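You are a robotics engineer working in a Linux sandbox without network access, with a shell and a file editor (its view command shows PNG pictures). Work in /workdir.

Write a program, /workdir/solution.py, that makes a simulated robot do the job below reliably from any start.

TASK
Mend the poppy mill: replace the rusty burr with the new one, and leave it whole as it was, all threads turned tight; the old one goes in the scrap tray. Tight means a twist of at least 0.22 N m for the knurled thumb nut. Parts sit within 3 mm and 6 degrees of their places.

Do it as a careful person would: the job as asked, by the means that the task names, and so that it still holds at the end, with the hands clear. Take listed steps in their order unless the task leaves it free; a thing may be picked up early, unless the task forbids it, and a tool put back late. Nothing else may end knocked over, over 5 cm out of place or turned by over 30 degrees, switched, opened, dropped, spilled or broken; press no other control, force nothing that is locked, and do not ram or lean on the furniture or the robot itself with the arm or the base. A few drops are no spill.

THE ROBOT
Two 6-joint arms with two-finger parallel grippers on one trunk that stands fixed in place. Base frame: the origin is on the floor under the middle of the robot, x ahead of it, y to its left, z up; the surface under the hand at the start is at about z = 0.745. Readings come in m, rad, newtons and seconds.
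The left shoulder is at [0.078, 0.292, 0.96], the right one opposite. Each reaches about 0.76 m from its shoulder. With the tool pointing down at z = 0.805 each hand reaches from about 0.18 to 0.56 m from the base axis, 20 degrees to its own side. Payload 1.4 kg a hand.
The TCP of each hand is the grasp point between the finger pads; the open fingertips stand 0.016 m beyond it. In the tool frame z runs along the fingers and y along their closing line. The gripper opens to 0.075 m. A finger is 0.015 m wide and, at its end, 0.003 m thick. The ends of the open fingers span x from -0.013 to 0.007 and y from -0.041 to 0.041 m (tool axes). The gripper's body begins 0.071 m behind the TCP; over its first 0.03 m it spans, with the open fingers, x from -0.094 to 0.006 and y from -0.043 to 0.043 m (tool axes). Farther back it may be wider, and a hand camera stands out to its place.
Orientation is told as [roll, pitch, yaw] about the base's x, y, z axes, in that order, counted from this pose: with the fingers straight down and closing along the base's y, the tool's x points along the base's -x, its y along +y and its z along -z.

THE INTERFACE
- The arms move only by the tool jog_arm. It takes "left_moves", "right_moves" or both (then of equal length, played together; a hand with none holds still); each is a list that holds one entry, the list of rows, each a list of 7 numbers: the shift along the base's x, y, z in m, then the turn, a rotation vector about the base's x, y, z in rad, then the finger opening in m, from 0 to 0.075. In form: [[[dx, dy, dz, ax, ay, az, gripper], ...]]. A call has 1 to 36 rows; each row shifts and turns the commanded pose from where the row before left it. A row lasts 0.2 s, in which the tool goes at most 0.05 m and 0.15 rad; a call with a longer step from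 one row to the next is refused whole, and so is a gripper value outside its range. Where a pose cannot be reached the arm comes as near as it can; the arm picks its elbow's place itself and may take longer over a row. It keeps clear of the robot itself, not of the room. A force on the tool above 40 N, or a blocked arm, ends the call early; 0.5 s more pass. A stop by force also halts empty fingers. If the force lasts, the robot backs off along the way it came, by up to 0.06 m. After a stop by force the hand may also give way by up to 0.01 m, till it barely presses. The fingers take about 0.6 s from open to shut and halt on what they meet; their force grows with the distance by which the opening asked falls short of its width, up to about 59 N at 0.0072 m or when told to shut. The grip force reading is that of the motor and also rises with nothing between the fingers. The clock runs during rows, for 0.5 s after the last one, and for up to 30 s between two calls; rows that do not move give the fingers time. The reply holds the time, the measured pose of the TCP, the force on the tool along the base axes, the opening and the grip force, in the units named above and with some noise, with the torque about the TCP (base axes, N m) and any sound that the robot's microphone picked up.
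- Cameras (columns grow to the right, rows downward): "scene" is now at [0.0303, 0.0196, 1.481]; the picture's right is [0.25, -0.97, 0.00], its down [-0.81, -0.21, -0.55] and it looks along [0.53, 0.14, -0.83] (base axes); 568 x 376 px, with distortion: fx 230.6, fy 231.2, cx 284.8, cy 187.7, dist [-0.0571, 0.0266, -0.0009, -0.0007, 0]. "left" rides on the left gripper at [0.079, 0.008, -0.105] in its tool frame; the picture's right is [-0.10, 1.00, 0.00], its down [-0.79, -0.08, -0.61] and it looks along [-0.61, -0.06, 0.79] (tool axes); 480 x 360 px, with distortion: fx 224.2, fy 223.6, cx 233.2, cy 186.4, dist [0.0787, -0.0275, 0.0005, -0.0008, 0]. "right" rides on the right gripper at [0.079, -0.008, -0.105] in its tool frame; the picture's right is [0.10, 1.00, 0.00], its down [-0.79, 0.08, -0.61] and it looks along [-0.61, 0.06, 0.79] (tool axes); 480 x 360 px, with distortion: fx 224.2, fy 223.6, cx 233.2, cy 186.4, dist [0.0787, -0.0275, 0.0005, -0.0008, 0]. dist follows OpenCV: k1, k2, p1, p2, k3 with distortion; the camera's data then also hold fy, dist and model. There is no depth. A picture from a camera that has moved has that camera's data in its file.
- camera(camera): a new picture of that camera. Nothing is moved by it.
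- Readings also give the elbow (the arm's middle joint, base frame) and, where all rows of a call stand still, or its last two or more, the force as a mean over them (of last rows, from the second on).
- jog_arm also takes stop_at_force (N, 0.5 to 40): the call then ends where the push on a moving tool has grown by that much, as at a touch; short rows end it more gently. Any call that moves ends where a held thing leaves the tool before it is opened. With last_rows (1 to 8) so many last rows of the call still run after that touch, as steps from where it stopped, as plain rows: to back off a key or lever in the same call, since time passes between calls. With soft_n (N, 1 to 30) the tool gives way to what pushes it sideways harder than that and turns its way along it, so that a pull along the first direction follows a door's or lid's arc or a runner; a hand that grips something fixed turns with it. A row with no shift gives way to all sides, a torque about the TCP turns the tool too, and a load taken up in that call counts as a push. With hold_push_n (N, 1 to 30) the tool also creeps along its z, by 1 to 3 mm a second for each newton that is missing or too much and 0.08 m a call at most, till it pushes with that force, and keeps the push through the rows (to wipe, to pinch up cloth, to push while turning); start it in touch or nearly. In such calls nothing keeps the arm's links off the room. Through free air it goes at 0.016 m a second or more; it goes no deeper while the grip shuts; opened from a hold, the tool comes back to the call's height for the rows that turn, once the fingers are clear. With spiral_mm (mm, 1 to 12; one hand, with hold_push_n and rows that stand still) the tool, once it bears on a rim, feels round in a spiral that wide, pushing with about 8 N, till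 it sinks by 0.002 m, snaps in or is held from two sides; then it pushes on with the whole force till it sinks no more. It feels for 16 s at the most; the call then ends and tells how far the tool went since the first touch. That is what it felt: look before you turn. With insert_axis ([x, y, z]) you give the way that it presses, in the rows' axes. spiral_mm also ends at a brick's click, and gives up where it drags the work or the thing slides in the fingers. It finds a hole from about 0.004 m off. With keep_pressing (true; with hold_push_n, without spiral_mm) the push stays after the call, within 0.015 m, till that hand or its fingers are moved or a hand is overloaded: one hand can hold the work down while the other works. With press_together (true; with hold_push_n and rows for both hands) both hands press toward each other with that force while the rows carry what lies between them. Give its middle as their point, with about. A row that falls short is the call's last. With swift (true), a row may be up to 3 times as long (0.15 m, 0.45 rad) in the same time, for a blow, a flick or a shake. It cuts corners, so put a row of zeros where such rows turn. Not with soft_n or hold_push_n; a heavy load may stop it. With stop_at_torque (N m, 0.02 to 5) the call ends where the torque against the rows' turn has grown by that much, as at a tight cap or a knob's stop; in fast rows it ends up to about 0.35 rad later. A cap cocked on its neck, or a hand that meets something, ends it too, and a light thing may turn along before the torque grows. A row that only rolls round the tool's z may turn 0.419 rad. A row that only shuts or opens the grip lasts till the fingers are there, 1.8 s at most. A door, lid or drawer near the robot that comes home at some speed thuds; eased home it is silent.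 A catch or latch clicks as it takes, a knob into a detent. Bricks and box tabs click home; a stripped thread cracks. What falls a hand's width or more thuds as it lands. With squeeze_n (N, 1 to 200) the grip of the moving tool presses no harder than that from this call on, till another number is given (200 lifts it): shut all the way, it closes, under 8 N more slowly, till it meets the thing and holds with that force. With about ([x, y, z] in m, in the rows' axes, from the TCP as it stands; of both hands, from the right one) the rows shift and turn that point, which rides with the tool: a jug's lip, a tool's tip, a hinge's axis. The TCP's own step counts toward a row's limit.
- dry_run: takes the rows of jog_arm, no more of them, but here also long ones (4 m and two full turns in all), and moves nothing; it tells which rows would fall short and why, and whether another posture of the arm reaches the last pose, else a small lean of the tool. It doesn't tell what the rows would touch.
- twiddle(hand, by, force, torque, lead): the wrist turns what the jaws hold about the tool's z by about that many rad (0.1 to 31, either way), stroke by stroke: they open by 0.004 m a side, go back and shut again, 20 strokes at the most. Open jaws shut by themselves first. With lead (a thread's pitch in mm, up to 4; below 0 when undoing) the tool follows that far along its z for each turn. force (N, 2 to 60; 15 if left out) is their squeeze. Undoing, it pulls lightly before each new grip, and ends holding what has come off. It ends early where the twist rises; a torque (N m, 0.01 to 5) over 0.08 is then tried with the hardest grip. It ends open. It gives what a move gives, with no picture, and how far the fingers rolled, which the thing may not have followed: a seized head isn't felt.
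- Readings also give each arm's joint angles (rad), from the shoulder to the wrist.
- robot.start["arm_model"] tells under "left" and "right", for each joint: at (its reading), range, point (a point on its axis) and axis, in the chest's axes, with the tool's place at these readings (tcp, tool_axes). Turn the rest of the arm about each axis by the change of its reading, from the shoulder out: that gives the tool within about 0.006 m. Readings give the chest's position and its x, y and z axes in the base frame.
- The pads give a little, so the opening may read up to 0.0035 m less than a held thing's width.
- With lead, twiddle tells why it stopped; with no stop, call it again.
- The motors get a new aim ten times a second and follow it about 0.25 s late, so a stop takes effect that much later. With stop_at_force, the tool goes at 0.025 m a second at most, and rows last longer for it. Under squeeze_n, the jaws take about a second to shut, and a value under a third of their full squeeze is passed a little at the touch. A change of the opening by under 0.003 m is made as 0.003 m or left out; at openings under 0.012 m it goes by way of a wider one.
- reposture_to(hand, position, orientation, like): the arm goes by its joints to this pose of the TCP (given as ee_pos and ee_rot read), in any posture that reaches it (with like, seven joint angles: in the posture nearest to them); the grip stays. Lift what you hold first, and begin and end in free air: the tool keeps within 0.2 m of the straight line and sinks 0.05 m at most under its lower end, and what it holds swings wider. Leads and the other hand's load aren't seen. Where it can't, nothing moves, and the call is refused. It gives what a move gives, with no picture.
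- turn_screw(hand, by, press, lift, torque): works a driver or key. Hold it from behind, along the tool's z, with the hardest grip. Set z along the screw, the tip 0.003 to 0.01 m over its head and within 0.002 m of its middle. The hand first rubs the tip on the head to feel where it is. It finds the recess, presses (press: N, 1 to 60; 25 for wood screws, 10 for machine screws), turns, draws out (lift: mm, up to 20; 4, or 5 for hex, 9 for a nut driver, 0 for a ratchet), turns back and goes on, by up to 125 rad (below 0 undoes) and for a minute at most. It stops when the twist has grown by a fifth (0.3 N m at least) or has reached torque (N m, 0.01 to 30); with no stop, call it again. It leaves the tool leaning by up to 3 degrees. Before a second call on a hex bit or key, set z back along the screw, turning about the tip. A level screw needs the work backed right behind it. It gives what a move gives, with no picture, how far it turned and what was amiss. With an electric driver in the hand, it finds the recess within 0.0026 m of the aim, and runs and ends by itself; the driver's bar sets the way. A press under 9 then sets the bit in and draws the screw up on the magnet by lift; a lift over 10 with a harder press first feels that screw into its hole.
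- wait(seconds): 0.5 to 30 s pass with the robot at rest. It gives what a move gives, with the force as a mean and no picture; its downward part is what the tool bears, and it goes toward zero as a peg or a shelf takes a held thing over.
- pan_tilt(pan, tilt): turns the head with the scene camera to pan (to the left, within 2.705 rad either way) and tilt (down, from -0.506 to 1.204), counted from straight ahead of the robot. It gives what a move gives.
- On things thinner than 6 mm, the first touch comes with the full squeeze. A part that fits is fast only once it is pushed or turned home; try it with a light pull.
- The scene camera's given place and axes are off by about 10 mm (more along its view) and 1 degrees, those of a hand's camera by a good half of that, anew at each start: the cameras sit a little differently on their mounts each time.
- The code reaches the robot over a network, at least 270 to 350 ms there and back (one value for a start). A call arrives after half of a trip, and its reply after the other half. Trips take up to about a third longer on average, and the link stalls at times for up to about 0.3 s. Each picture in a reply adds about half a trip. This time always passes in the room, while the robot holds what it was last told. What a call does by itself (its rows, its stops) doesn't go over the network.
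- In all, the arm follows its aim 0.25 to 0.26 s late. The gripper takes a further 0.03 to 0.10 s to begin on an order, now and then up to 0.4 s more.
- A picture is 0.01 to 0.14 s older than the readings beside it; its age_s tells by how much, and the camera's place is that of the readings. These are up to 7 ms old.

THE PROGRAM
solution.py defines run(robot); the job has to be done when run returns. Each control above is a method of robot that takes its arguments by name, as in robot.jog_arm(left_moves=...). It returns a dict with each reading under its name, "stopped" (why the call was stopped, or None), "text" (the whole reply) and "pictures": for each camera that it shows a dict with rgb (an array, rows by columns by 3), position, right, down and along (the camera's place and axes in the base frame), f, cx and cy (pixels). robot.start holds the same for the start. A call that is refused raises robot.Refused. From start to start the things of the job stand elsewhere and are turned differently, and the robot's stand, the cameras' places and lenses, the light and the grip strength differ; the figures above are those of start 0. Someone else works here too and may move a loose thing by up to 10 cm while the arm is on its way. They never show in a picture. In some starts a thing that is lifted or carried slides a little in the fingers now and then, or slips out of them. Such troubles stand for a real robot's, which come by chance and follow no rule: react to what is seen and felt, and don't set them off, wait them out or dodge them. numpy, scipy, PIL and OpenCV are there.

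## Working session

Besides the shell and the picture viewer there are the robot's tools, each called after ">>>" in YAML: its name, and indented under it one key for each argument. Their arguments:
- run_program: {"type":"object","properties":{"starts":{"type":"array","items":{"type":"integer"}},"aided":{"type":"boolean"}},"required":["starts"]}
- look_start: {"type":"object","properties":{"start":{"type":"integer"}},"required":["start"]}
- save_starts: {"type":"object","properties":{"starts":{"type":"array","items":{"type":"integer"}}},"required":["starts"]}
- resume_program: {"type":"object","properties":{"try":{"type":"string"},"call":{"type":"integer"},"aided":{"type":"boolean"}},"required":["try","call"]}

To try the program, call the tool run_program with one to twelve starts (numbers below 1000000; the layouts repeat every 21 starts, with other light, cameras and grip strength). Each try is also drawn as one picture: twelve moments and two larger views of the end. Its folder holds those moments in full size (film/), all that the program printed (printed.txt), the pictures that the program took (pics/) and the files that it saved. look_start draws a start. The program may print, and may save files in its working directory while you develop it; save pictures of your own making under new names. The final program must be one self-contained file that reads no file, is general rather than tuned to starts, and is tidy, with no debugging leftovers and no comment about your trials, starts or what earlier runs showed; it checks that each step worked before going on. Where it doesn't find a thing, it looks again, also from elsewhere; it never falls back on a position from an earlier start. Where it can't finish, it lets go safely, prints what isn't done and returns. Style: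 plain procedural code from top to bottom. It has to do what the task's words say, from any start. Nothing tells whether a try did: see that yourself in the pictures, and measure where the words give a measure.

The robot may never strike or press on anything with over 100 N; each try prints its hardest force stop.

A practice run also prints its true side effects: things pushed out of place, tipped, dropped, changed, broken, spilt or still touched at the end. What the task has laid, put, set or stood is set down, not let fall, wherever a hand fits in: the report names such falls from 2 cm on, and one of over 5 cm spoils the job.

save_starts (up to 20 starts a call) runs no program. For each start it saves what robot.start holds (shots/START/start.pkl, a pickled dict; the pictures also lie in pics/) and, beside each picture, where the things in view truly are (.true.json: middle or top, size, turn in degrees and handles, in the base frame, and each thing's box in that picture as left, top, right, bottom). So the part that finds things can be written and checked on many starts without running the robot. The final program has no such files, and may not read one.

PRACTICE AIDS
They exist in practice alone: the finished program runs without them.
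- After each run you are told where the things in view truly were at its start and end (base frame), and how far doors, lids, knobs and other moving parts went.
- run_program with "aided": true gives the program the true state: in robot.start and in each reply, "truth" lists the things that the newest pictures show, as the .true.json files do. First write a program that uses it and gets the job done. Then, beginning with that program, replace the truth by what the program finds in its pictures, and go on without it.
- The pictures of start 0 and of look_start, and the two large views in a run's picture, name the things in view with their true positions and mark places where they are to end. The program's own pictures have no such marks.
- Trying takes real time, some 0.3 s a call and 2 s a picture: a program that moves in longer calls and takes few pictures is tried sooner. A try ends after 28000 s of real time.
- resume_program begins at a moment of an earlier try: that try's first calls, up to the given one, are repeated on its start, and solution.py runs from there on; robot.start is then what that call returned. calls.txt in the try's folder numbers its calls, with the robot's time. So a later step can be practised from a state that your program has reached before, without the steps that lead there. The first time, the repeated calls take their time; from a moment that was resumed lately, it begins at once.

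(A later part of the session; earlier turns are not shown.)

```bash
cd /workdir; sed -n '/=== step 2/,$p' runs/033_start7/log.txt | cut -c1-200 | grep -v -E "fingers 0.062|drive p=|fingers 0.0 |EXC" | sed -n 5,150p
```

```text
42 71 nudge miss [0.6 1. 0.8]
85 198 fingers 0.057 p=[-0.1 -1.8 144.5] yaw=71 w=57.0
85 198 > pull_off nut
87 201 mill True share=0.86 n=171 d=[-0.8 -0.3 -1.2][-0. 0.1 -0.] sweep=0.89 | 
91 206 nudge miss [0.3 -0.7 -0.1]
93 210 drive push -4 p=[-0.5 -1.1 157.4] yaw=62 w=34.7 miss [0.1 -0.4 2.8] z=145.3 F=-3.8
95 211 held True share=0.91 n=47 d=[-1.2 -2.1 2.7][0. -0. 0.] hold [-1.8 0. 9.4] lean -19.9
95 211 mill True share=1.00 n=82 d=[-2.5 -0.7 -0.7][0.1 0.3 -0.] sweep=0.90 | nut [1.1 -1.4 169.6] yaw=0.0 tilt=[0.2 -0.] ERR=[0.1 -0.4 2.6] true 51,0
95 211 > park nut [278. 156. 0.]
95 211 > set_down left [320. 220. 0.] 1.360
96 214 !! heard: thud | stopped in row 7 (left hand): the held thing left the tool; the commanded pose is now the measured one
96 PRINT Trouble: the nut slipped out of the fingers.
96 214 > recover
97 216 !! heard: thud
99 220 fingers 0.075 p=[-141.4 -559.3 218.9] yaw=-35 w=75.0
100 221 > find_mill
101 224 > find_on_table left mill
102 224 mill True share=0.77 n=175 d=[0.9 -0.6 0.7][0. -0.2 -0.] sweep=0.83 | 
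102 224 yaw 0.34658366622346815 hopper [0. 0. 91.5] yaw=-100.0 ERR=[0. 0. -0.5] true -102,0
102 224 > find_lost nut
103 227 > find_on_table left nut
104 227 table False sweep=0.15 | nut [-45.1 128.2 7.] yaw=16.4 ERR=[100.9 67.2 745.] true 12,0
106 229 table False sweep=0.22 | nut [-45.1 128.2 7.] yaw=16.4 ERR=[100.9 67.2 745.] true 12,0
108 232 table False sweep=0.36 | nut [-45.1 128.2 7.] yaw=16.4 ERR=[100.9 67.2 745.] true 12,0
110 237 table False sweep=0.20 | nut [-45.1 128.2 7.] yaw=16.4 ERR=[100.9 67.2 745.] true 12,0
110 PRINT Trouble: the nut cannot be found.
110 237 > recover
113 244 fingers 0.075 p=[-137.8 -559.1 218.7] yaw=-34 w=75.0
114 245 > find_mill
115 248 > find_on_table left mill
116 248 mill True share=0.81 n=175 d=[0.3 -0.4 0.4][0. -0.1 0.1] sweep=0.83 | 
116 248 yaw 0.32899695167720877 hopper [0. 0. 91.5] yaw=-99.8 ERR=[0. 0. -0.5] true -102,0
116 248 > take_off nut
116 248 === step 3
116 248 > take_off collar
116 248 > pull_off collar
118 253 mill True share=0.91 n=177 d=[0.1 -0.3 -0.8][-0.1 0.3 0.1] sweep=0.88 | 
120 256 nudge miss [-0.1 -0. 0.4]
122 259 drive push -4 p=[-0.2 -0.7 140.4] yaw=62 w=21.1 miss [0. -0.4 4.3] z=128.1 F=-3.8
124 261 held True share=0.77 n=43 d=[-0.8 -1.8 1.1][0. -0. -0.] hold [-2.4 -0.2 11.] lean -20.1
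124 261 mill True share=0.99 n=108 d=[-1.5 -0.2 -0.4][0. 0.1 -0.] sweep=0.89 | collar [2.8 -1.6 166.7] yaw=-0.0 tilt=[0.3 0.1] ERR=[0.8 -0.6 0.7] true -95,2
124 261 > park collar [278. 156. 0.]
124 261 > set_down left [260. 220. 0.] 1.278
125 266 !! stopped in row 12 (left hand): the held thing left the tool; the commanded pose is now the measured one
125 PRINT Trouble: the collar slipped out of the fingers.
125 266 > recover
128 272 fingers 0.075 p=[-140.8 -557.9 216.9] yaw=-34 w=75.0
129 273 > find_mill
130 276 > find_on_table left mill
131 276 mill True share=0.77 n=171 d=[0.7 -0.5 -0.][0.1 -0.2 -0.3] sweep=0.83 | 
131 276 yaw 0.31732744504011545 hopper [0. 0. 91.5] yaw=-99.2 ERR=[0. 0. -0.5] true -102,0
131 276 > find_lost collar
132 279 > find_on_table left collar
133 279 table True share=0.95 n=73 d=[-7.9 21.6 -0.4][0. 0. -0.] sweep=0.95 | collar [-129.2 150.8 6.] yaw=11.9 ERR=[-2.2 -0.2 -0.] true -83,0
134 282 > take_off collar
134 282 === step 4
134 282 > take_off hopper
134 282 > pull_off hopper
136 287 mill True share=0.88 n=215 d=[0.9 -1.8 0.3][-0.3 0. -0.4] sweep=0.74 | 
138 290 nudge miss [-0. 0.8 0.1]
140 294 drive push -4 p=[0.4 1.9 110.8] yaw=-99 w=54.6 miss [1.5 0.6 6.3] z=79.3 F=-6.5
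141 297 !! stopped in row 7 (left hand): the held thing left the tool; the commanded pose is now the measured one
141 PRINT Trouble: the hopper slipped out of the fingers.
141 297 > recover
144 304 fingers 0.075 p=[-136.2 -560.9 220.7] yaw=-34 w=75.0
145 305 > find_mill
146 308 > find_on_table left mill
147 308 mill True share=0.77 n=173 d=[0.2 -0.1 -0.][0.2 -0.1 -0.3] sweep=0.83 | 
147 308 yaw 0.3555464363258696 hopper [0. 0. 91.5] yaw=-98.9 ERR=[1. 0. -0.5] true -102,0
147 308 > take_off hopper
147 308 > pull_off hopper
149 312 mill True share=0.84 n=214 d=[0.2 -1.4 0.4][-0.3 -0.1 -0.1] sweep=0.74 | 
150 315 nudge miss [0. -0.1 0.9]
152 318 drive push -4 p=[1. 1.9 112.] yaw=-99 w=54.6 miss [2.1 1. 6.3] z=79.4 F=-6.9
154 321 held True share=0.75 n=108 d=[-0.1 0. 0.1][-0.1 0.1 -0.] hold [-0.2 -0.1 32.5] lean -0.0
154 321 mill True share=1.00 n=122 d=[-3.2 1.7 -1.8][0.2 0.4 0.2] sweep=0.95 | hopper [2.4 -0.1 184.8] yaw=-99.2 tilt=[0.1 -0.1] ERR=[1.4 0.9 -0.2] true -102,0
154 321 > park hopper [278. 156. 0.]
154 321 > set_down left [280. 320. 0.] 0.091
156 328 drive push 2.5 p=[-98.3 230.1 32.] yaw=5 w=54.6 miss [-1.1 -0.4 -0.4] z=-0.4 F=1.5
157 329 drive push 7 p=[-98. 230.1 32.1] yaw=5 w=54.6 miss [0.3 0. 0.] z=-0.4 F=-0.1
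158 329 spy hopper [-97.8 230.1 23.1] yaw=5.0 tilt=[0.2 0.] ERR=[-1.8 -1.9 -0.9] true 2,1 mill yaw -102.0
160 332 fingers 0.075 p=[-98.2 229.8 32.1] yaw=5 w=74.7
161 334 > find_on_table left hopper
162 334 table True share=0.81 n=117 d=[-3.2 0.4 -1.7][0.1 0.2 0.3] sweep=0.68 | hopper [-99.4 230.7 23.5] yaw=5.0 ERR=[-2.4 -1.3 -0.5] true 2,0
162 334 === step 5
162 334 > take_off runner
162 334 > pull_off runner
164 338 mill True share=0.86 n=188 d=[-0.2 -1.7 -0.8][0. 0. 0.] sweep=0.93 | 
164 338 yaw 0.7599334592620531 runner [0. 0. 64.] yaw=-100.9 ERR=[0. 0. -0.] true -102,0
165 341 nudge miss [-0.7 0.3 -0.3]
167 344 drive push -4 p=[-0.1 0.5 77.4] yaw=62 w=53.3 miss [0.5 -0.6 4.7] z=64.9 F=-6.1
169 348 held True share=0.92 n=65 d=[-0. -0.3 1.4][0. -0. 0.] hold [-3. -0.1 10.7] lean -20.0
169 348 mill True share=1.00 n=73 d=[-3.4 0.2 -2.][0.2 0.4 0.] sweep=0.97 | runner [1.5 -1.4 172.2] yaw=-101.1 tilt=[0.2 0.4] ERR=[0.5 -0.4 1.2] true -102,1
169 348 > park runner [278. 156. 0.]
169 348 > set_down left [380. 400. 0.] 1.961
171 354 drive push 2.5 p=[2.3 311.4 11.6] yaw=112 w=53.3 miss [-0.4 -0. 0.3] z=0.5 F=1.8
172 355 drive push 7 p=[1.8 311.8 11.2] yaw=112 w=53.3 miss [-0.5 0.4 -0.3] z=0.2 F=2.8
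173 355 spy runner [2.2 311.1 10.2] yaw=-50.0 tilt=[0.1 -0.2] ERR=[-1.8 2.1 0.2] true -51,1 mill yaw -102.0
175 358 fingers 0.075 p=[1.8 311.6 11.6] yaw=112 w=75.0
176 360 > find_on_table left runner
177 360 table True share=0.94 n=80 d=[-3.1 0.3 -0.8][0.1 0.1 0.3] sweep=0.91 | runner [0.6 311.1 10.] yaw=-50.1 ERR=[-3.4 2.1 -0.] true -51,0
177 360 === step 6
177 360 > take_off rusty burr
177 360 > pull_off rusty burr
179 365 mill True share=0.88 n=208 d=[-0.3 -1.8 -0.6][-0.1 0. 0.1] sweep=0.91 | 
179 365 yaw 0.719536691904068 rusty burr [0. 0. 48.] yaw=-100.8 ERR=[0. 0. -0.] true -102,0
180 368 nudge miss [0. -0.1 -0.1]
182 371 drive push -4 p=[-0.1 -0.3 64.8] yaw=62 w=52.7 miss [0.7 -0.8 5.1] z=53.5 F=-4.5
184 374 held True share=0.93 n=67 d=[0.2 0.1 1.3][0. -0. -0.] hold [-3.6 -0.1 9.2] lean -20.0
184 374 mill True share=1.00 n=58 d=[-2.8 0.2 -1.4][0. 0.4 0.] sweep=0.95 | rusty burr [0.4 -1.1 166.1] yaw=-100.9 tilt=[0.5 -0.1] ERR=[0.4 -0.1 1.1] true -102,1
184 374 > set_down left [280. -100. 0.] 0.747
186 381 drive push 2.5 p=[-96.2 -191.4 15.2] yaw=43 w=52.7 miss [1.2 -0.6 4.2] z=5.3 F=3.6
187 382 drive push 7 p=[-95.9 -191. 15.] yaw=43 w=52.7 miss [0.3 0.4 -0.2] z=5.1 F=3.6
188 382 spy rusty burr [-95.7 -190.9 11.1] yaw=-119.2 tilt=[-0. 0.6] ERR=[5.3 -2.9 5.1] true -124,1 mill yaw -102.0
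190 386 fingers 0.075 p=[-96.2 -191.6 15.8] yaw=43 w=74.7
191 387 > find_on_table left rusty burr
192 387 table True share=0.92 n=79 d=[-2.5 -0.8 3.9][-0.1 -0.1 -0.1] sweep=0.69 | rusty burr [-97.6 -191.6 6.] yaw=-119.2 ERR=[3.4 -3.6 -0.] true -124,0
192 387 === step 7
192 387 > scrap_rusty_burr
193 393 > calibrate right rusty burr 0.090 
195 397 camera True share=1.00 n=90 d=[-3.9 -2.1 -4.][0.1 -0.4 -0.] [84.1 -5.5 -110.4]
196 397 table True share=0.87 n=91 d=[1.3 -13.3 -3.3][0.6 -1.7 -0.9] sweep=0.84 | rusty burr [-97.9 -192.1 6.] yaw=-119.2 ERR=[3.1 -4.1 -0.] true -124,0
198 401 table True share=0.89 n=92 d=[2.2 -1.8 1.6][-0.3 -0.6 0.9] sweep=0.96 | rusty burr [-97.5 -192.6 6.] yaw=-119.2 ERR=[3.5 -4.6 -0.] true -124,0
199 405 > find_on_table right scrap tray
200 405 table True share=0.97 n=98 d=[6.5 -8.9 -9.9][-0.5 0.8 3.6] sweep=0.89 | scrap tray [172.3 -190.6 11.] yaw=82.8 ERR=[7.3 -2.6 -0.] true -98,0
200 405 > pick_up right rusty burr 
201 410 > find_on_table right rusty burr
202 410 table True share=0.84 n=90 d=[-1.7 1.9 1.9][-0.1 -0.1 -0.1] sweep=0.96 | rusty burr [-98.4 -191.2 6.] yaw=-119.2 ERR=[2.6 -3.2 -0.] true -124,0
211 421 nudge miss [-5.3 2.1 0.]
214 424 held True share=0.68 n=72 d=[-0.2 2.9 0.6][-0. 0.1 -0.] hold [6.6 -0.1 10.1] lean 14.9
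215 429 > find_on_table right scrap tray
216 429 table True share=0.90 n=84 d=[-4. -0.5 -1.2][0.1 -0.1 0.2] sweep=0.85 | scrap tray [170.4 -190.7 11.] yaw=83.2 ERR=[5.4 -2.7 -0.] true -98,0
225 441 nudge miss [6.1 2. 16.9]
225 441 > set_down right [548. -101. 4.] 0.385
226 442 !! right hand out of reach, approached as far as the arm can: row 1 (row 1: the arm can't take that pose from this posture; short by 0.011 m and 0.0 rad)
227 PRINT Trouble: the right arm was stopped.
227 443 > recover
227 443 > set_down right [420. -100. 0.] 0.507
229 448 drive push 2.5 p=[45.3 -188.5 14.] yaw=29 w=52.7 miss [-1.5 -1.8 2.] z=2.5 F=3.5
230 450 drive push 7 p=[45.8 -189.5 13.8] yaw=29 w=52.7 miss [0.5 -1. -0.2] z=2.3 F=2.4
231 450 spy rusty burr [42.6 -191.4 8.3] yaw=174.7 tilt=[-0.7 -0.6] ERR=[4.6 -3.4 0.3] true 174,3 mill yaw -102.0
233 453 fingers 0.075 p=[46.6 -190.4 14.3] yaw=29 w=74.7
234 454 > find_on_table right rusty burr
235 454 table False sweep=0.16 | rusty burr [42.7 -191.4 6.] yaw=174.6 ERR=[4.7 -3.4 -0.] true 174,0
237 458 table False sweep=0.27 | rusty burr [42.7 -191.4 6.] yaw=174.6 ERR=[4.7 -3.4 -0.] true 174,0
239 461 table False sweep=0.42 | rusty burr [42.7 -191.4 6.] yaw=174.6 ERR=[4.7 -3.4 -0.] true 174,0
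```

```bash
cd /workdir; sed -i "s/R\[i-1\]\[2\]\['time_s'\],//" /tmp/g.py; python /tmp/g.py; cat runs/033_start2/printed.txt | tail -30; grep -c . runs/033_start*/log.txt
```

```text
1 grip [53.1 53.9 54.4] 573
2 grip [55.2 56.  56.5] 295
   87 stopped in row 10 (left hand): the held thing left the tool; the commanded pose is now the measured one 11 swift [20, 28, 46, 45, 26, 28, 39, 49, 38, 21, 4] w 0.0 t 198.3
   107 stopped in row 12 (left hand): the held thing left the tool; the commanded pose is now the measured one 12 swift [19, 27, 45, 58, 44, 25, 31, 39, 49, 38, 22, 5] w 0.0 t 232.1
   142 stopped in row 10 (left hand): the held thing left the tool; the commanded pose is now the measured one 12 swift [19, 22, 36, 47, 38, 24, 27, 38, 49, 39, 22, 3] w 0.0 t 293.6
   159 stopped in row 8 (left hand): the held thing left the tool; the commanded pose is now the measured one 12  [8, 7, 9, 12, 14, 15, 14, 11, 9, 7, 5, 1] w 0.0072 t 325.6
3 grip [52.4 55.8 56.4] 495
   121 stopped in row 7 (left hand): the held thing left the tool; the commanded pose is now the measured one 10  [9, 7, 10, 12, 13, 12, 10, 7, 5, 1] w 0.0 t 251.4
4 grip [52.  53.  53.4] 538
5 grip [49.8 50.9 51.4] 536
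6 grip [51.4 53.  53.5] 361
7 grip [57.9 58.9 59.4] 278
   96 stopped in row 7 (left hand): the held thing left the tool; the commanded pose is now the measured one 11 swift [21, 27, 50, 49, 24, 29, 39, 49, 38, 21, 4] w 0.0 t 214.4
   97 None 1  [0] w 0.0623 t 216.0
   125 stopped in row 12 (left hand): the held thing left the tool; the commanded pose is now the measured one 12 swift [20, 25, 43, 55, 43, 21, 28, 39, 48, 38, 21, 5] w 0.0 t 265.7
   141 stopped in row 7 (left hand): the held thing left the tool; the commanded pose is now the measured one 10  [4, 7, 10, 13, 14, 12, 10, 7, 5, 1] w 0.0 t 296.8
8 grip [49.4 50.  50.5] 531
9 grip [54.4 55.  55.5] 601
12 grip [50.3 50.9 51.3] 287
   195 stopped in row 9 (left hand): the held thing left the tool; the commanded pose is now the measured one 12 swift [8, 5, 1, 2, 3, 3, 8, 1, 1, 1, 9, 0] w 0.0 t 339.9
   266 stopped in row 7 (left hand): the held thing left the tool; the commanded pose is now the measured one 12 swift [6, 8, 3, 2, 3, 3, 7, 1, 1, 1, 4, 3] w 0.0 t 454.6
15 grip [52.3 52.9 53.4] 667
17 grip [52.1 54.8 55.5] 441
87 Trouble: the nut slipped out of the fingers.
107 Trouble: the collar slipped out of the fingers.
142 Trouble: the runner slipped out of the fingers.
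159 Trouble: the rusty burr slipped out of the fingers.
272 Trouble: the runner is out of reach.
278 Trouble: the runner is out of reach.
284 Trouble: the runner is out of reach.
290 Trouble: the runner is out of reach.
290 Not done: putting on the runner, putting on the hopper, putting on the collar, putting on the nut, turning the nut tight, putting on the cap, checking the mill.
calls 294 t 547.2 real 1009
runs/033_start1/log.txt:709
runs/033_start12/log.txt:293
runs/033_start15/log.txt:814
runs/033_start17/log.txt:587
runs/033_start2/log.txt:449
runs/033_start3/log.txt:617
runs/033_start4/log.txt:633
runs/033_start5/log.txt:659
runs/033_start6/log.txt:504
runs/033_start7/log.txt:391
runs/033_start8/log.txt:644
runs/033_start9/log.txt:692
```

```bash
cd /workdir; for s in 1 3 4 5 6 8 9 12 15 17; do echo "--- $s"; grep -E "held True" runs/033_start$s/log.txt | awk '{print $1, $0}' | sed -E 's/.*(^[0-9]+) .*share=([0-9.]+) .*hold (\[[^]]*\]).*/\1 \3/' | cut -c1-200 | sed -E 's/^([0-9]+) .*hold (\[[^]]*\]).*/\1\2/' | tr '\n' ' '; echo; done | cut -c1-900
```

```text
--- 1
28 [-4.3 -0.8 10.3] 103 [-2.5 0.1 9.9] 118 [-0.4 0.2 9.3] 135 [1.7 0.2 29.3] 156 [-6.3 0.1 12.5] 174 [-2.6 0.1 11.6] 196 [5.2 0.1 11.5] 221 [10.1 0.2 9.2] 237 [-4.3 0.2 12.1] 239 [-4.3 0.2 12.2] 262 [-3.7 0.1 12.2] 264 [-3.8 0. 12.4] 284 [0.1 -0.1 32.1] 286 [0.2 -0.1 32.1] 293 [0.3 -0.2 32.] 328 [-4.7 -0.2 12.6] 330 [-2.3 0.3 10.2] 359 [-2.7 -0.1 12.4] 361 [-3.1 -0.1 12.5] 385 [-4.3 0.1 12.1] 387 [-3.9 0.2 11.7] 418 [-4.4 0.1 12.] 420 [-4.2 0.1 11.7] 518 [-3.7 0. 15.4] 520 [-6.4 -0.8 15.2] 531 [-4.9 -0. 17.1] 536 [-4.3 0.2 15.3] 550 [-4.5 0.1 16.4] 
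--- 3
22 [-5.2 -0.2 11.2] 87 [-1.4 -0.4 10.4] 103 [-4.9 -0.1 11.] 140 [3.5 -0.2 27.5] 159 [-6.3 -0.2 10.1] 174 [-5.4 -0.2 9.1] 196 [5.1 0. 12.6] 220 [7.1 -0.2 11.3] 235 [-3.6 -0.2 13.9] 237 [-3.8 -0.2 14.] 242 [-3.8 -0.2 14.1] 267 [-4.7 -0.2 12.6] 269 [-4.8 -0.3 12.7] 290 [0.5 -0.4 32.6] 292 [0.5 -0.6 32.7] 300 [0.5 -0.5 32.8] 334 [-3. -0.2 11.] 336 [-3.3 -0.3 11.4] 362 [-4.7 -0.1 12.4] 364 [-4.8 -0.1 12.4] 372 [-4.6 -0. 12.] 474 [-4.3 0.2 15.] 476 [-4.4 0.1 15.] 
--- 4
22 [-7.6 -0.6 11.8] 91 [-0.6 0. 9.4] 106 [-2.8 0.1 11.4] 121 [5.3 -0.5 29.7] 140 [-6. -0.1 11.7] 161 [-5.8 0. 9.4] 184 [4.8 0.2 11.3] 210 [4.6 -0.1 10.7] 227 [-4.6 0. 11.7] 229 [-4.6 0. 11.7] 238 [-4.7 0.1 11.7] 247 [-4.6 0.1 11.7] 257 [-4.6 0.1 11.7] 264 [-4.6 0.1 11.6] 295 [-6. -0. 13.1] 297 [-6.1 -0.1 13.1] 321 [7. -0.2 29.5] 323 [7.1 -0.1 29.4] 333 [7.2 -0. 29.4] 364 [-4.3 -0. 11.6] 366 [-3.9 -0.1 10.8] 387 [-5. -0. 11.8] 389 [-4.9 -0.1 11.5] 494 [-4.4 0.2 12.1] 496 [-4.5 1. 11.2] 501 [-4.8 -0.3 7.8] 515 [-3.8 -0.1 11.9] 
--- 5
28 [-1.9 -0.1 9.9] 98 [-2.5 0. 15.] 116 [-3.7 0.1 11.5] 132 [-2.1 0.1 32.1] 148 [-2.1 -0.2 11.] 166 [-3.6 -0.1 9.1] 189 [4.3 0. 11.9] 218 [5.9 -0. 10.6] 235 [-3. -0.1 11.4] 237 [-3.2 -0.1 11.5] 263 [-4.9 -0.1 12.6] 265 [-5. -0.1 12.7] 321 [-5.3 -0.6 29.7] 323 [-5.8 -0.6 29.9] 350 [-4.4 -0.1 11.1] 352 [-4.3 -0.1 10.8] 374 [-3.3 -0.2 9.2] 376 [-2.6 -0.1 8.5] 476 [-3. 0.2 11.3] 478 [-3.3 1.1 10.2] 489 [-3.4 0.2 11.6] 497 [-3.7 0.8 10.9] 511 [-3.7 0.2 11.9] 
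--- 6
22 [-6.9 -0.7 11.] 115 [-2.3 -0.1 9.5] 130 [-4.5 0.1 9.8] 178 [-2.9 0.1 10.5] 198 [-2.1 0. 9.9] 222 [4.9 0. 11.6] 249 [3.5 -0. 9.7] 265 [-3.2 0.1 11.4] 267 [-3.3 0.1 11.4] 290 [-4.6 0.1 10.8] 292 [-4.7 0.1 10.8] 
--- 8
23 [-7. -1.3 12.5] 117 [-0.4 -0. 10.1] 137 [-2.6 0.5 7.4] 158 [8.9 -0. 26.9] 175 [-4.6 -0.1 11.] 196 [-4.5 -0.1 7.1] 219 [3.9 0. 10.8] 243 [6.4 -0. 11.7] 260 [-3.8 0. 11.5] 262 [-3.9 -0. 11.6] 288 [-4.5 -0.1 11.2] 290 [-4.6 -0.1 11.3] 313 [9.1 0.2 30.1] 315 [9.1 0.4 30.2] 344 [-4.5 -0.2 10.7] 346 [-4.8 0. 10.8] 367 [-3.9 -0.1 10.3] 369 [-3.4 0.1 9.8] 471 [-6.7 0. 13.6] 473 [-8.6 -0.9 12.1] 485 [-6.1 -0.3 13.1] 493 [-9. -1.2 13.5] 504 [-6.2 -0.4 13.4] 
--- 9
28 [-4.4 -1.4 9.7] 122 [-1.1 -0. 9.5] 141 [-5. -0.2 8.9] 158 [-7.5 -0.4 30.7] 176 [-4.6 0. 12.3] 196 [-5.1 -0.1 8.3] 218 [3.8 0.1 10.5] 244 [5.7 -0.1 10.6] 259 [-5.1 -0. 11.8] 261 [-5. -0. 11.6] 290 [-5.2 0.1 11.8] 292 [-5.5 -0. 12.] 300 [-5.4 0. 12.] 325 [0.4 -0.3 30.3] 342 [9.2 0.4 31.] 344 [9.2 0.4 31.1] 374 [-4.1 0.2 10.5] 376 [-4.2 0. 10.5] 401 [-2.6 0.2 9.9] 403 [-2.7 0. 9.9] 516 [-3.6 0.3 12.8] 518 [-5.7 -1.4 12.] 532 [-3.9 0.2 13.3] 540 [-5.9 -1.2 12.3] 554 [-3.9 0.2 13.2] 578 [-4. 0.1 13.7] 
--- 12
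24 [-6.4 -0.5 10.7] 
--- 15
22 [-6. -0.7 10.] 92 [0.4 -0.1 9.1] 110 [-5.6 0.1 11.4] 128 [8.2 0.4 30.4] 144 [-3.5 -0.1 10.2] 162 [-1.9 0. 10.7] 184 [6.5 -0. 11.2] 208 [6.1 -0.1 10.7] 223 [-3.3 -0. 10.6] 225 [-3.3 -0.1 10.6] 254 [-5.1 -0.1 12.2] 256 [-5.2 -0.1 12.3] 279 [9.1 -0.2 31.9] 281 [9.2 -0.1 31.9] 373 [10.7 -0.4 30.] 375 [10.7 -0.2 30.1] 457 [7.8 -0.4 30.8] 459 [7.8 -0.4 30.9] 487 [-5. -0.1 11.8] 489 [-5. -0.1 11.6] 512 [-3.7 0.1 11.5] 514 [-3.8 0.1 11.5] 624 [-4.5 0.2 12.5] 640 [-4.6 0.2 12.4] 
--- 17
24 [-5.1 0.1 12.1] 131 [-3.7 0. 10.3] 150 [-3.1 0.3 10.] 181 [-11.4 0.4 27.7] 201 [-5.6 0. 11.] 220 [-5.4 -0. 10.6] 242 [4.7 0.1 11.8] 267 [5.9 0. 11.3] 282 [-6.3 0.1 15.2] 284 [-6.4 0.2 15.5] 309 [-4.6 -0. 11.1] 311 [-4.8 -0. 11.3] 316 [-4.7 -0. 11.2] 322 [-4.7 -0. 11.2] 
```

```bash
cd /workdir; sed -n '/=== step 7/,/=== step 8/p' runs/033_start2/log.txt | cut -c1-190 | grep -v -E "fingers 0.062|fingers 0.0 |EXC"; sed -n '/=== step 9/,$p' runs/033_start2/log.txt | cut -c1-190 | grep -v -E "fingers 0.062|fingers 0.0 |EXC|drive" | head -12
```

```text
185 367 === step 7
185 367 > scrap_rusty_burr
186 373 drive p=[-99.2 313.2 221.1] yaw=34 w=74.5 miss [-0.7 -1.6 1.1] 
186 373 > calibrate right rusty burr 0.090 
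187 376 drive p=[-77.4 -281. 122.2] yaw=42 w=75.0 miss [-1.7 3.2 -2.8] 
188 376 camera True share=0.96 n=90 d=[0.4 -3.1 4.][0.1 0.8 0.2] [79.2 -5.8 -118.2]
189 376 table True share=0.98 n=54 d=[94. 87.3 15.3][2.6 -3.4 -0.2] sweep=0.93 | rusty burr [-34.1 -234.8 6.] yaw=-105.8 ERR=[7.9 2.2 -0.] true -107,0
190 381 drive p=[-52. -293.4 90.] yaw=72 w=75.0 miss [-3.1 1.1 0.] 
191 381 table True share=1.00 n=91 d=[10. 0.7 -11.4][1.1 1.4 -1.2] sweep=0.65 | rusty burr [-31.4 -235. 6.] yaw=-105.8 ERR=[10.6 2. -0.] true -107,0
192 385 drive p=[88.1 -327.4 117.9] yaw=20 w=75.0 miss [-1.4 -2. -2.1] 
192 385 > find_on_table right scrap tray
193 385 table False sweep=0.23 | scrap tray [186.9 -281.2 11.] yaw=-0.0 ERR=[-2.1 -4.2 -0.] true -95,0
194 387 drive p=[77.4 -330. 212.1] yaw=21 w=75.0 miss [12.4 8.2 2.1] 
195 387 table True share=1.00 n=73 d=[-110.5 -70.1 8.9][0.4 -0.1 -2.1] sweep=0.75 | scrap tray [75.8 -353.3 11.] yaw=-1.8 ERR=[-113.2 -76.3 -0.] true -95,0
195 387 > pick_up right rusty burr 
196 391 drive p=[-34.5 -231.2 41.9] yaw=42 w=75.0 miss [-3.1 3.8 -0.1] 
196 391 > find_on_table right rusty burr
197 391 table True share=0.80 n=90 d=[4. -3.5 0.5][-0.8 0.6 1.] sweep=0.91 | rusty burr [-30. -235.5 6.] yaw=-105.8 ERR=[12. 1.5 -0.] true -107,0
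198 394 drive p=[-32. -234.1 12.1] yaw=42 w=75.0 miss [-2. 1.4 0.6] 
200 396 nudge miss [-0.5 -0. 1.2]
202 399 drive p=[-28.2 -234.8 22.6] yaw=42 w=53.2 miss [3.2 2.2 -3.1] z=9.9 
203 399 held True share=0.70 n=67 d=[-0.6 -0.3 1.7][0. 0.1 -0.] hold [5. 0.2 9.9] lean 24.2
204 403 drive p=[79.2 -354.9 59.4] yaw=15 w=53.2 miss [2.9 -1.5 3.3] z=48.3 
204 403 > find_on_table right scrap tray
205 403 table True share=0.88 n=56 d=[-17. -7.1 -5.3][0. 0.9 0.1] sweep=0.80 | scrap tray [68.9 -354.5 11.] yaw=0.4 ERR=[-120.1 -77.5 -0.] true -95,0
206 406 drive p=[71.6 -353.2 29.7] yaw=16 w=53.2 miss [2.1 1.2 2.6] z=18.6 
209 409 nudge miss [1. -0.5 0.2]
209 409 > set_down right [407. -199. 4.] 0.281
210 410 drive push 2.5 p=[74.5 -351.6 20.5] yaw=16 w=53.2 miss [3.1 2.1 4.4] z=9.5 F=3.9
211 412 drive push 7 p=[74.4 -352. 20.3] yaw=16 w=53.2 miss [-0.1 -0.4 -0.3] z=9.2 F=4.1
212 412 spy rusty burr [73.9 -351.9 15.2] yaw=-131.5 tilt=[-1. -0.9] ERR=[115.9 -114.9 9.2] true -107,0 mill yaw -77.0
214 415 fingers 0.075 p=[75.2 -352.6 21.3] yaw=16 w=75.0
215 416 drive p=[77.1 -352.3 51.4] yaw=16 w=75.0 miss [1.9 0.4 -0.4] 
215 416 > find_on_table right rusty burr
216 416 table True share=0.74 n=90 d=[-0.7 -1.6 1.8][-0. 0.3 -0.2] sweep=0.92 | rusty burr [73.7 -352.8 10.] yaw=-131.6 ERR=[115.7 -115.8 4.] true -107,0
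217 420 drive p=[-103.1 -623.1 217.4] yaw=-34 w=75.0 miss [-4.6 2.1 -2.6] 
217 420 === step 8
268 499 === step 9
268 499 > put_on runner
268 499 > take_off runner
268 499 > fetch runner 1.179 -0.349
268 499 > pick_up left runner 
269 503 > find_on_table left runner
270 503 table False sweep=0.14 | runner [103.8 -147.4 10.] yaw=-86.5 ERR=[-92.2 129.6 -4.] true -116,0
272 508 table True share=0.91 n=92 d=[100.8 -129.7 0.4][-0.1 -0.1 0.] sweep=0.99 | runner [204.3 -276.7 10.] yaw=-86.5 ERR=[8.3 0.3 -4.] true -116,0
272 508 yaw 0.5484906037648519 runner [204.3 -276.7 10.] yaw=-119.2 ERR=[8.3 0.3 -4.] true -116,0
272 508 > pick_up left runner 
272 PRINT Trouble: the runner is out of reach.
272 508 > recover
```

```bash
cd /workdir; sed -n '/=== step 4/,/=== step 5/p' runs/033_start6/log.txt | cut -c1-190 | grep -v -E "fingers 0.062|EXC" | head -40
```

```text
138 275 === step 4
138 275 > take_off hopper
138 275 > pull_off hopper
139 283 drive p=[-2.8 0.8 129.6] yaw=-130 w=75.0 miss [-2.8 0.8 0.6] 
140 283 mill True share=0.91 n=215 d=[0.9 -1.6 -0.4][-0.1 0.2 0.1] sweep=0.75 | 
141 285 drive p=[-0.2 -0.2 101.3] yaw=-130 w=75.0 miss [-0.2 -0.2 2.3] 
147 292 nudge miss [-1.1 -0. -2.8]
148 293 fingers 0.0 p=[0.4 -1.1 96.3] yaw=-130 w=56.6
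149 295 drive push -4 p=[-0.9 0.2 108.1] yaw=-130 w=56.6 miss [1.2 0.1 7.5] z=79.8 F=-6.7
150 298 drive p=[-3.6 0.3 184.3] yaw=-130 w=54.5 miss [-3.3 0.7 -4.9] z=156.1 
151 298 held False share=0.42 n=104 d=[9.9 7.7 -0.7][11.7 -15.2 -0.3] hold [0.7 -0. 28.3] lean 0.3
151 298 mill True share=0.81 n=127 d=[-3.4 0.3 -3.5][0.1 0.4 -0.] sweep=0.92 | hopper [-0.8 0.2 182.7] yaw=-120.1 tilt=[0.8 -0.3] ERR=[-3.8 -3.8 -1.3] true -128,27
151 298 > park hopper [355. 205. 0.]
151 298 > set_down left [300. 320. 0.] 0.344
152 305 drive p=[-169.4 151.7 39.3] yaw=20 w=54.5 miss [-0.2 -0.1 -1.] z=11.0 
153 306 drive push 2.5 p=[-167.2 151.7 35.4] yaw=20 w=54.5 miss [1.2 -0.1 7.1] z=7.2 F=8.8
154 308 drive push 7 p=[-167.1 152.2 35.6] yaw=20 w=54.5 miss [0.1 0.5 0.1] z=7.3 F=2.3
155 308 spy hopper [-167.6 152. 30.8] yaw=29.9 tilt=[-0.1 0.2] ERR=[10.4 3. -1.2] true 22,27 mill yaw -121.0
156 309 fingers 0.0 p=[-167.1 151.8 35.6] yaw=20 w=54.5
157 311 fingers 0.075 p=[-167.2 151.6 35.7] yaw=20 w=75.0
158 312 drive p=[-167.5 150.7 84.5] yaw=20 w=75.0 miss [-0.3 -0.9 1.8] 
158 312 > find_on_table left hopper
159 312 table False share=0.33 n=117 d=[-3.2 9.9 -1.9][0.1 0.4 -0.6] sweep=0.78 | hopper [-167.5 151.9 23.5] yaw=29.8 ERR=[9.5 -6.1 -9.5] true 14,34
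160 315 drive p=[-287.9 155.9 210.3] yaw=5 w=75.0 miss [-0.1 -1.3 0.3] 
161 315 table False share=0.44 n=111 d=[-5. 7.1 -1.1][-0. 0.3 -0.2] sweep=0.78 | hopper [-167.5 151.9 23.5] yaw=29.8 ERR=[9.5 -6.1 -9.5] true 14,34
162 318 drive p=[-223. 71.3 206.4] yaw=64 w=75.0 miss [-1.6 -0.5 -3.6] 
163 318 table False share=0.49 n=112 d=[-2.2 9.3 -0.1][0.2 0.1 -0.3] sweep=0.82 | hopper [-167.5 151.9 23.5] yaw=29.8 ERR=[9.5 -6.1 -9.5] true 14,34
164 322 drive p=[-208.3 238.5 209.6] yaw=-56 w=75.0 miss [1.7 -0.2 -0.4] 
165 322 table False share=0.46 n=112 d=[-13.3 13.4 -0.4][0.1 -0. -0.] sweep=0.62 | hopper [-167.5 151.9 23.5] yaw=29.8 ERR=[9.5 -6.1 -9.5] true 14,34
165 PRINT Trouble: the hopper cannot be found.
165 322 > recover
166 324 fingers 0.075 p=[-208.2 238.1 209.7] yaw=-56 w=75.0
167 327 drive p=[-229.3 300.5 218.6] yaw=34 w=75.0 miss [0.4 -1.1 -1.4] 
168 328 fingers 0.075 p=[-231.6 -637.6 218.3] yaw=-34 w=75.0
169 330 drive p=[-229.4 -637.3 216.5] yaw=-34 w=75.0 miss [0.2 1. -3.5] 
169 330 > find_mill
170 332 drive p=[-109.4 47. 218.8] yaw=-18 w=75.0 miss [-4.4 -0.4 -1.2] 
170 332 > find_on_table left mill
171 332 mill True share=0.85 n=215 d=[0.7 0.4 0.][0. -0.1 0.1] sweep=0.93 | 
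171 332 > take_off hopper
```

```bash
cd /workdir; cat > jumps.py <<'E'
import sys; sys.path.insert(0,'/workdir')
import dev,numpy as np,glob
for f in sorted(glob.glob(f'runs/{sys.argv[1]}*')):
    R=dev.records(f); last={}; near={}
    for i,(k,kw,r) in enumerate(R):
        if 'left_ee_pos' in r:
            for n,(j,c) in last.items():
                d=min(np.linalg.norm(np.array(r[h+'_ee_pos'])-c) for h in('left','right')); near[n]=min(near.get(n,9),d)
        if r.get('pictures'):
            for t in r.get('truth',[]):
                if 'centre' in t:
                    c=np.array(t['centre']); n=t['name']
                    if n in last and np.linalg.norm(c-last[n][1])>0.004 and (near.get(n,9)>0.06 or n in('poppy mill foot','scrap tray','spares board')): print(f[5:],n,last[n][0],'->',i,(last[n][1]*1000).round(),((c-last[n][1])*1000).round(),'nearest hand',round(near.get(n,9),3))
                    last[n]=(i,c); near[n]=9
E
python jumps.py 033 | grep -v "hand 9" | head -40; python - <<'E'
import sys; sys.path.insert(0,'/workdir')
import dev
R=dev.records('/workdir/runs/033_start2')
for t in R[0][2]['truth']: print({k:v for k,v in t.items() if k!='box'})
E
```

```text
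033_start1 axle cap 28 -> 32 [459. 170. 918.] [-136.   41. -165.] nearest hand 0.205
033_start1 knurled thumb nut 103 -> 107 [454. 171. 909.] [ -91.   99. -157.] nearest hand 0.193
033_start1 thrust collar 118 -> 122 [455. 171. 910.] [-154.  -16. -159.] nearest hand 0.205
033_start1 brass hopper 135 -> 139 [455. 172. 932.] [-196.  118. -163.] nearest hand 0.263
033_start1 mill crank 135 -> 139 [444. 139. 962.] [-162.  176. -162.] nearest hand 0.288
033_start1 dark runner 156 -> 160 [455. 171. 913.] [-216.  -76. -157.] nearest hand 0.263
033_start1 rusty burr 174 -> 178 [456. 171. 908.] [-174. -262. -157.] nearest hand 0.332
033_start1 rusty burr 196 -> 198 [286. -88. 769.] [223.  -4.  31.] nearest hand 0.227
033_start1 spares board 217 -> 221 [527. 380. 750.] [-4. -2.  0.] nearest hand 0.035
033_start1 new burr 221 -> 225 [498. 396. 770.] [-194.   30.  -19.] nearest hand 0.194
033_start1 mill crank 284 -> 286 [430.  98. 971.] [ 15.  42. -12.] nearest hand 0.088
033_start12 axle cap 24 -> 28 [439. -32. 911.] [ -99.   82. -158.] nearest hand 0.195
033_start15 axle cap 22 -> 26 [468.  68. 913.] [-101.   51. -160.] nearest hand 0.184
033_start15 knurled thumb nut 92 -> 96 [468.  65. 918.] [ -82.  116. -166.] nearest hand 0.205
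033_start15 thrust collar 110 -> 114 [468.  65. 913.] [-167.   77. -162.] nearest hand 0.226
033_start15 brass hopper 128 -> 132 [472.  63. 938.] [-148.  175. -169.] nearest hand 0.268
033_start15 mill crank 128 -> 132 [500.  45. 970.] [-145.  203. -168.] nearest hand 0.313
033_start15 dark runner 144 -> 148 [470.  65. 912.] [-185.   -4. -157.] nearest hand 0.229
033_start15 rusty burr 162 -> 166 [471.  64. 910.] [-185. -144. -159.] nearest hand 0.269
033_start15 rusty burr 184 -> 186 [288. -76. 768.] [263. -55.  34.] nearest hand 0.274
033_start15 spares board 204 -> 208 [520. 341. 750.] [ 6. -1.  0.] nearest hand 0.039
033_start15 new burr 208 -> 212 [501. 317. 765.] [-175.   41.  -13.] nearest hand 0.177
033_start15 mill crank 279 -> 281 [526.  94. 970.] [-27. -45. -11.] nearest hand 0.068
033_start15 brass hopper 351 -> 356 [469.  65. 843.] [-204.  -84.  -74.] nearest hand 0.107
033_start15 mill crank 351 -> 356 [493.  41. 874.] [-209.  -88.  -74.] nearest hand 0.082
033_start15 mill crank 373 -> 375 [528.  94. 968.] [-28. -44. -12.] nearest hand 0.068
033_start15 brass hopper 435 -> 440 [469.  65. 843.] [-204.  -82.  -74.] nearest hand 0.1
033_start15 mill crank 435 -> 440 [494.  41. 874.] [-210.  -86.  -74.] nearest hand 0.075
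033_start15 brass hopper 457 -> 459 [500. 113. 930.] [-30. -48.  -5.] nearest hand 0.061
033_start15 mill crank 457 -> 459 [529.  96. 962.] [-31. -46.  -4.] nearest hand 0.071
033_start17 axle cap 24 -> 28 [523. 174. 916.] [-126.   34. -163.] nearest hand 0.192
033_start17 knurled thumb nut 131 -> 135 [519. 174. 911.] [-159.  -22. -159.] nearest hand 0.211
033_start17 thrust collar 150 -> 154 [523. 171. 919.] [-105.   98. -168.] nearest hand 0.205
033_start17 brass hopper 181 -> 185 [521. 173. 930.] [-202.   92. -161.] nearest hand 0.261
033_start17 mill crank 181 -> 185 [505. 143. 961.] [-210.   97. -162.] nearest hand 0.279
033_start17 dark runner 201 -> 205 [519. 173. 911.] [-142.  172. -156.] nearest hand 0.257
033_start17 rusty burr 220 -> 224 [524. 173. 918.] [-217. -247. -167.] nearest hand 0.347
033_start17 rusty burr 242 -> 244 [310. -71. 768.] [259.  18.  34.] nearest hand 0.26
033_start17 new burr 267 -> 271 [561. 379. 767.] [-167.   83.  -16.] nearest hand 0.186
033_start2 axle cap 22 -> 26 [309. 132. 914.] [ -37.  124. -161.] nearest hand 0.193
{'name': 'poppy mill foot', 'centre': [0.309, 0.133, 0.821], 'size': [0.136, 0.136, 0.152], 'yaw': -77.0, 'tilt': 0, 'foot_top_z': [0.745, 0.897]}
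{'name': 'new burr', 'centre': [0.524, 0.298, 0.757], 'size': [0.054, 0.054, 0.012], 'yaw': -91.0, 'tilt': 0, 'foot_top_z': [0.751, 0.763]}
{'name': 'dark runner', 'centre': [0.309, 0.132, 0.809], 'size': [0.054, 0.051, 0.02], 'yaw': -77.0, 'tilt': 0, 'foot_top_z': [0.799, 0.819]}
{'name': 'brass hopper', 'centre': [0.309, 0.132, 0.837], 'size': [0.058, 0.055, 0.047], 'yaw': -77.0, 'tilt': 0, 'foot_top_z': [0.813, 0.86]}
{'name': 'mill crank', 'centre': [0.317, 0.1, 0.868], 'size': [0.097, 0.03, 0.049], 'yaw': -77.0, 'tilt': 0, 'foot_top_z': [0.844, 0.893]}
{'name': 'knurled thumb nut', 'centre': [0.309, 0.133, 0.88], 'size': [0.036, 0.034, 0.014], 'yaw': -77.0, 'tilt': 0, 'foot_top_z': [0.873, 0.887]}
{'name': 'axle cap', 'centre': [0.309, 0.133, 0.896], 'size': [0.018, 0.018, 0.016], 'yaw': -77.0, 'tilt': 0, 'foot_top_z': [0.888, 0.904]}
{'name': 'rusty burr', 'centre': [0.309, 0.132, 0.793], 'size': [0.054, 0.054, 0.012], 'yaw': -77.0, 'tilt': 0, 'foot_top_z': [0.787, 0.799]}
{'name': 'scrap', 'top': [0.498, -0.144, 0.749], 'size': [0.104, 0.104], 'yaw': -95.0}
{'name': 'serviette', 'centre': [0.544, -0.413, 0.766], 'corners': [[0.617, -0.358, 0.746], [0.504, -0.313, 0.758], [0.471, -0.451, 0.753], [0.545, -0.493, 0.761]], 'top_z': 0.809, 'own_corners': [[0.512, -0.391, 0.746], [0.521, -0.497, 0.746], [0.634, -0.413, 0.757], [0.534, -0.316, 0.746]], 'lies_open': 0.22}
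{'name': 'scrap tray', 'centre': [0.498, -0.144, 0.756], 'size': [0.11, 0.11, 0.022], 'yaw': -95.0, 'tilt': 0, 'foot_top_z': [0.745, 0.767]}
{'name': 'spares board', 'centre': [0.524, 0.298, 0.75], 'size': [0.11, 0.11, 0.01], 'yaw': -91.0, 'tilt': 0, 'foot_top_z': [0.745, 0.755]}
```

View /workdir/runs/033_start7/film.png

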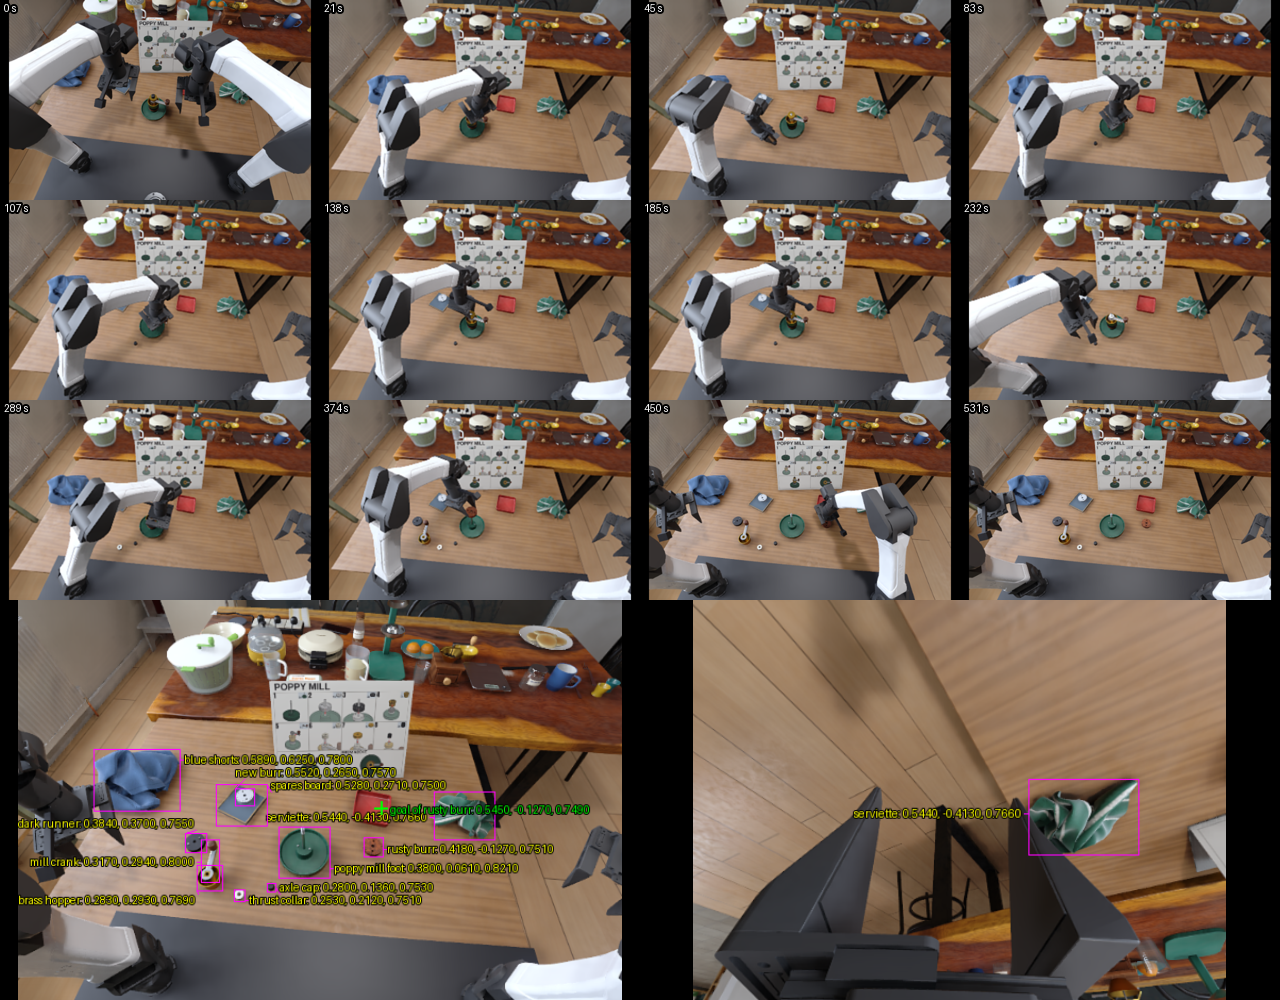

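```bash
cd /workdir; cat > jumps.py <<'E'
import sys; sys.path.insert(0,'/workdir')
import dev,numpy as np,glob
for f in sorted(glob.glob(f'runs/{sys.argv[1]}*')):
    R=dev.records(f); last={}; near={}; hands=None
    for i,(k,kw,r) in enumerate(R):
        if 'left_ee_pos' in r:
            hands=[np.array(r[h+'_ee_pos']) for h in('left','right')]
        if r.get('pictures'):
            for t in r.get('truth',[]):
                if 'centre' in t and t['name'] not in('mill crank',):
                    c=np.array(t['centre']); n=t['name']
                    if n in last and np.linalg.norm(c-last[n][1])>0.004 and (near.get(n,9)>0.05 or n in('poppy mill foot','scrap tray','spares board')): print(f[5:],n,last[n][0],'->',i,(last[n][1]*1000).round(),((c-last[n][1])*1000).round(),'nearest hand',round(near.get(n,9),3))
                    last[n]=(i,c); near[n]=9
        for n,(j,c) in last.items(): near[n]=min([near[n]]+[np.linalg.norm(h-c) for h in hands])
E
python jumps.py 033 | head -30
```

```text
033_start1 spares board 217 -> 221 [527. 380. 750.] [-4. -2.  0.] nearest hand 0.035
033_start15 spares board 204 -> 208 [520. 341. 750.] [ 6. -1.  0.] nearest hand 0.039
```

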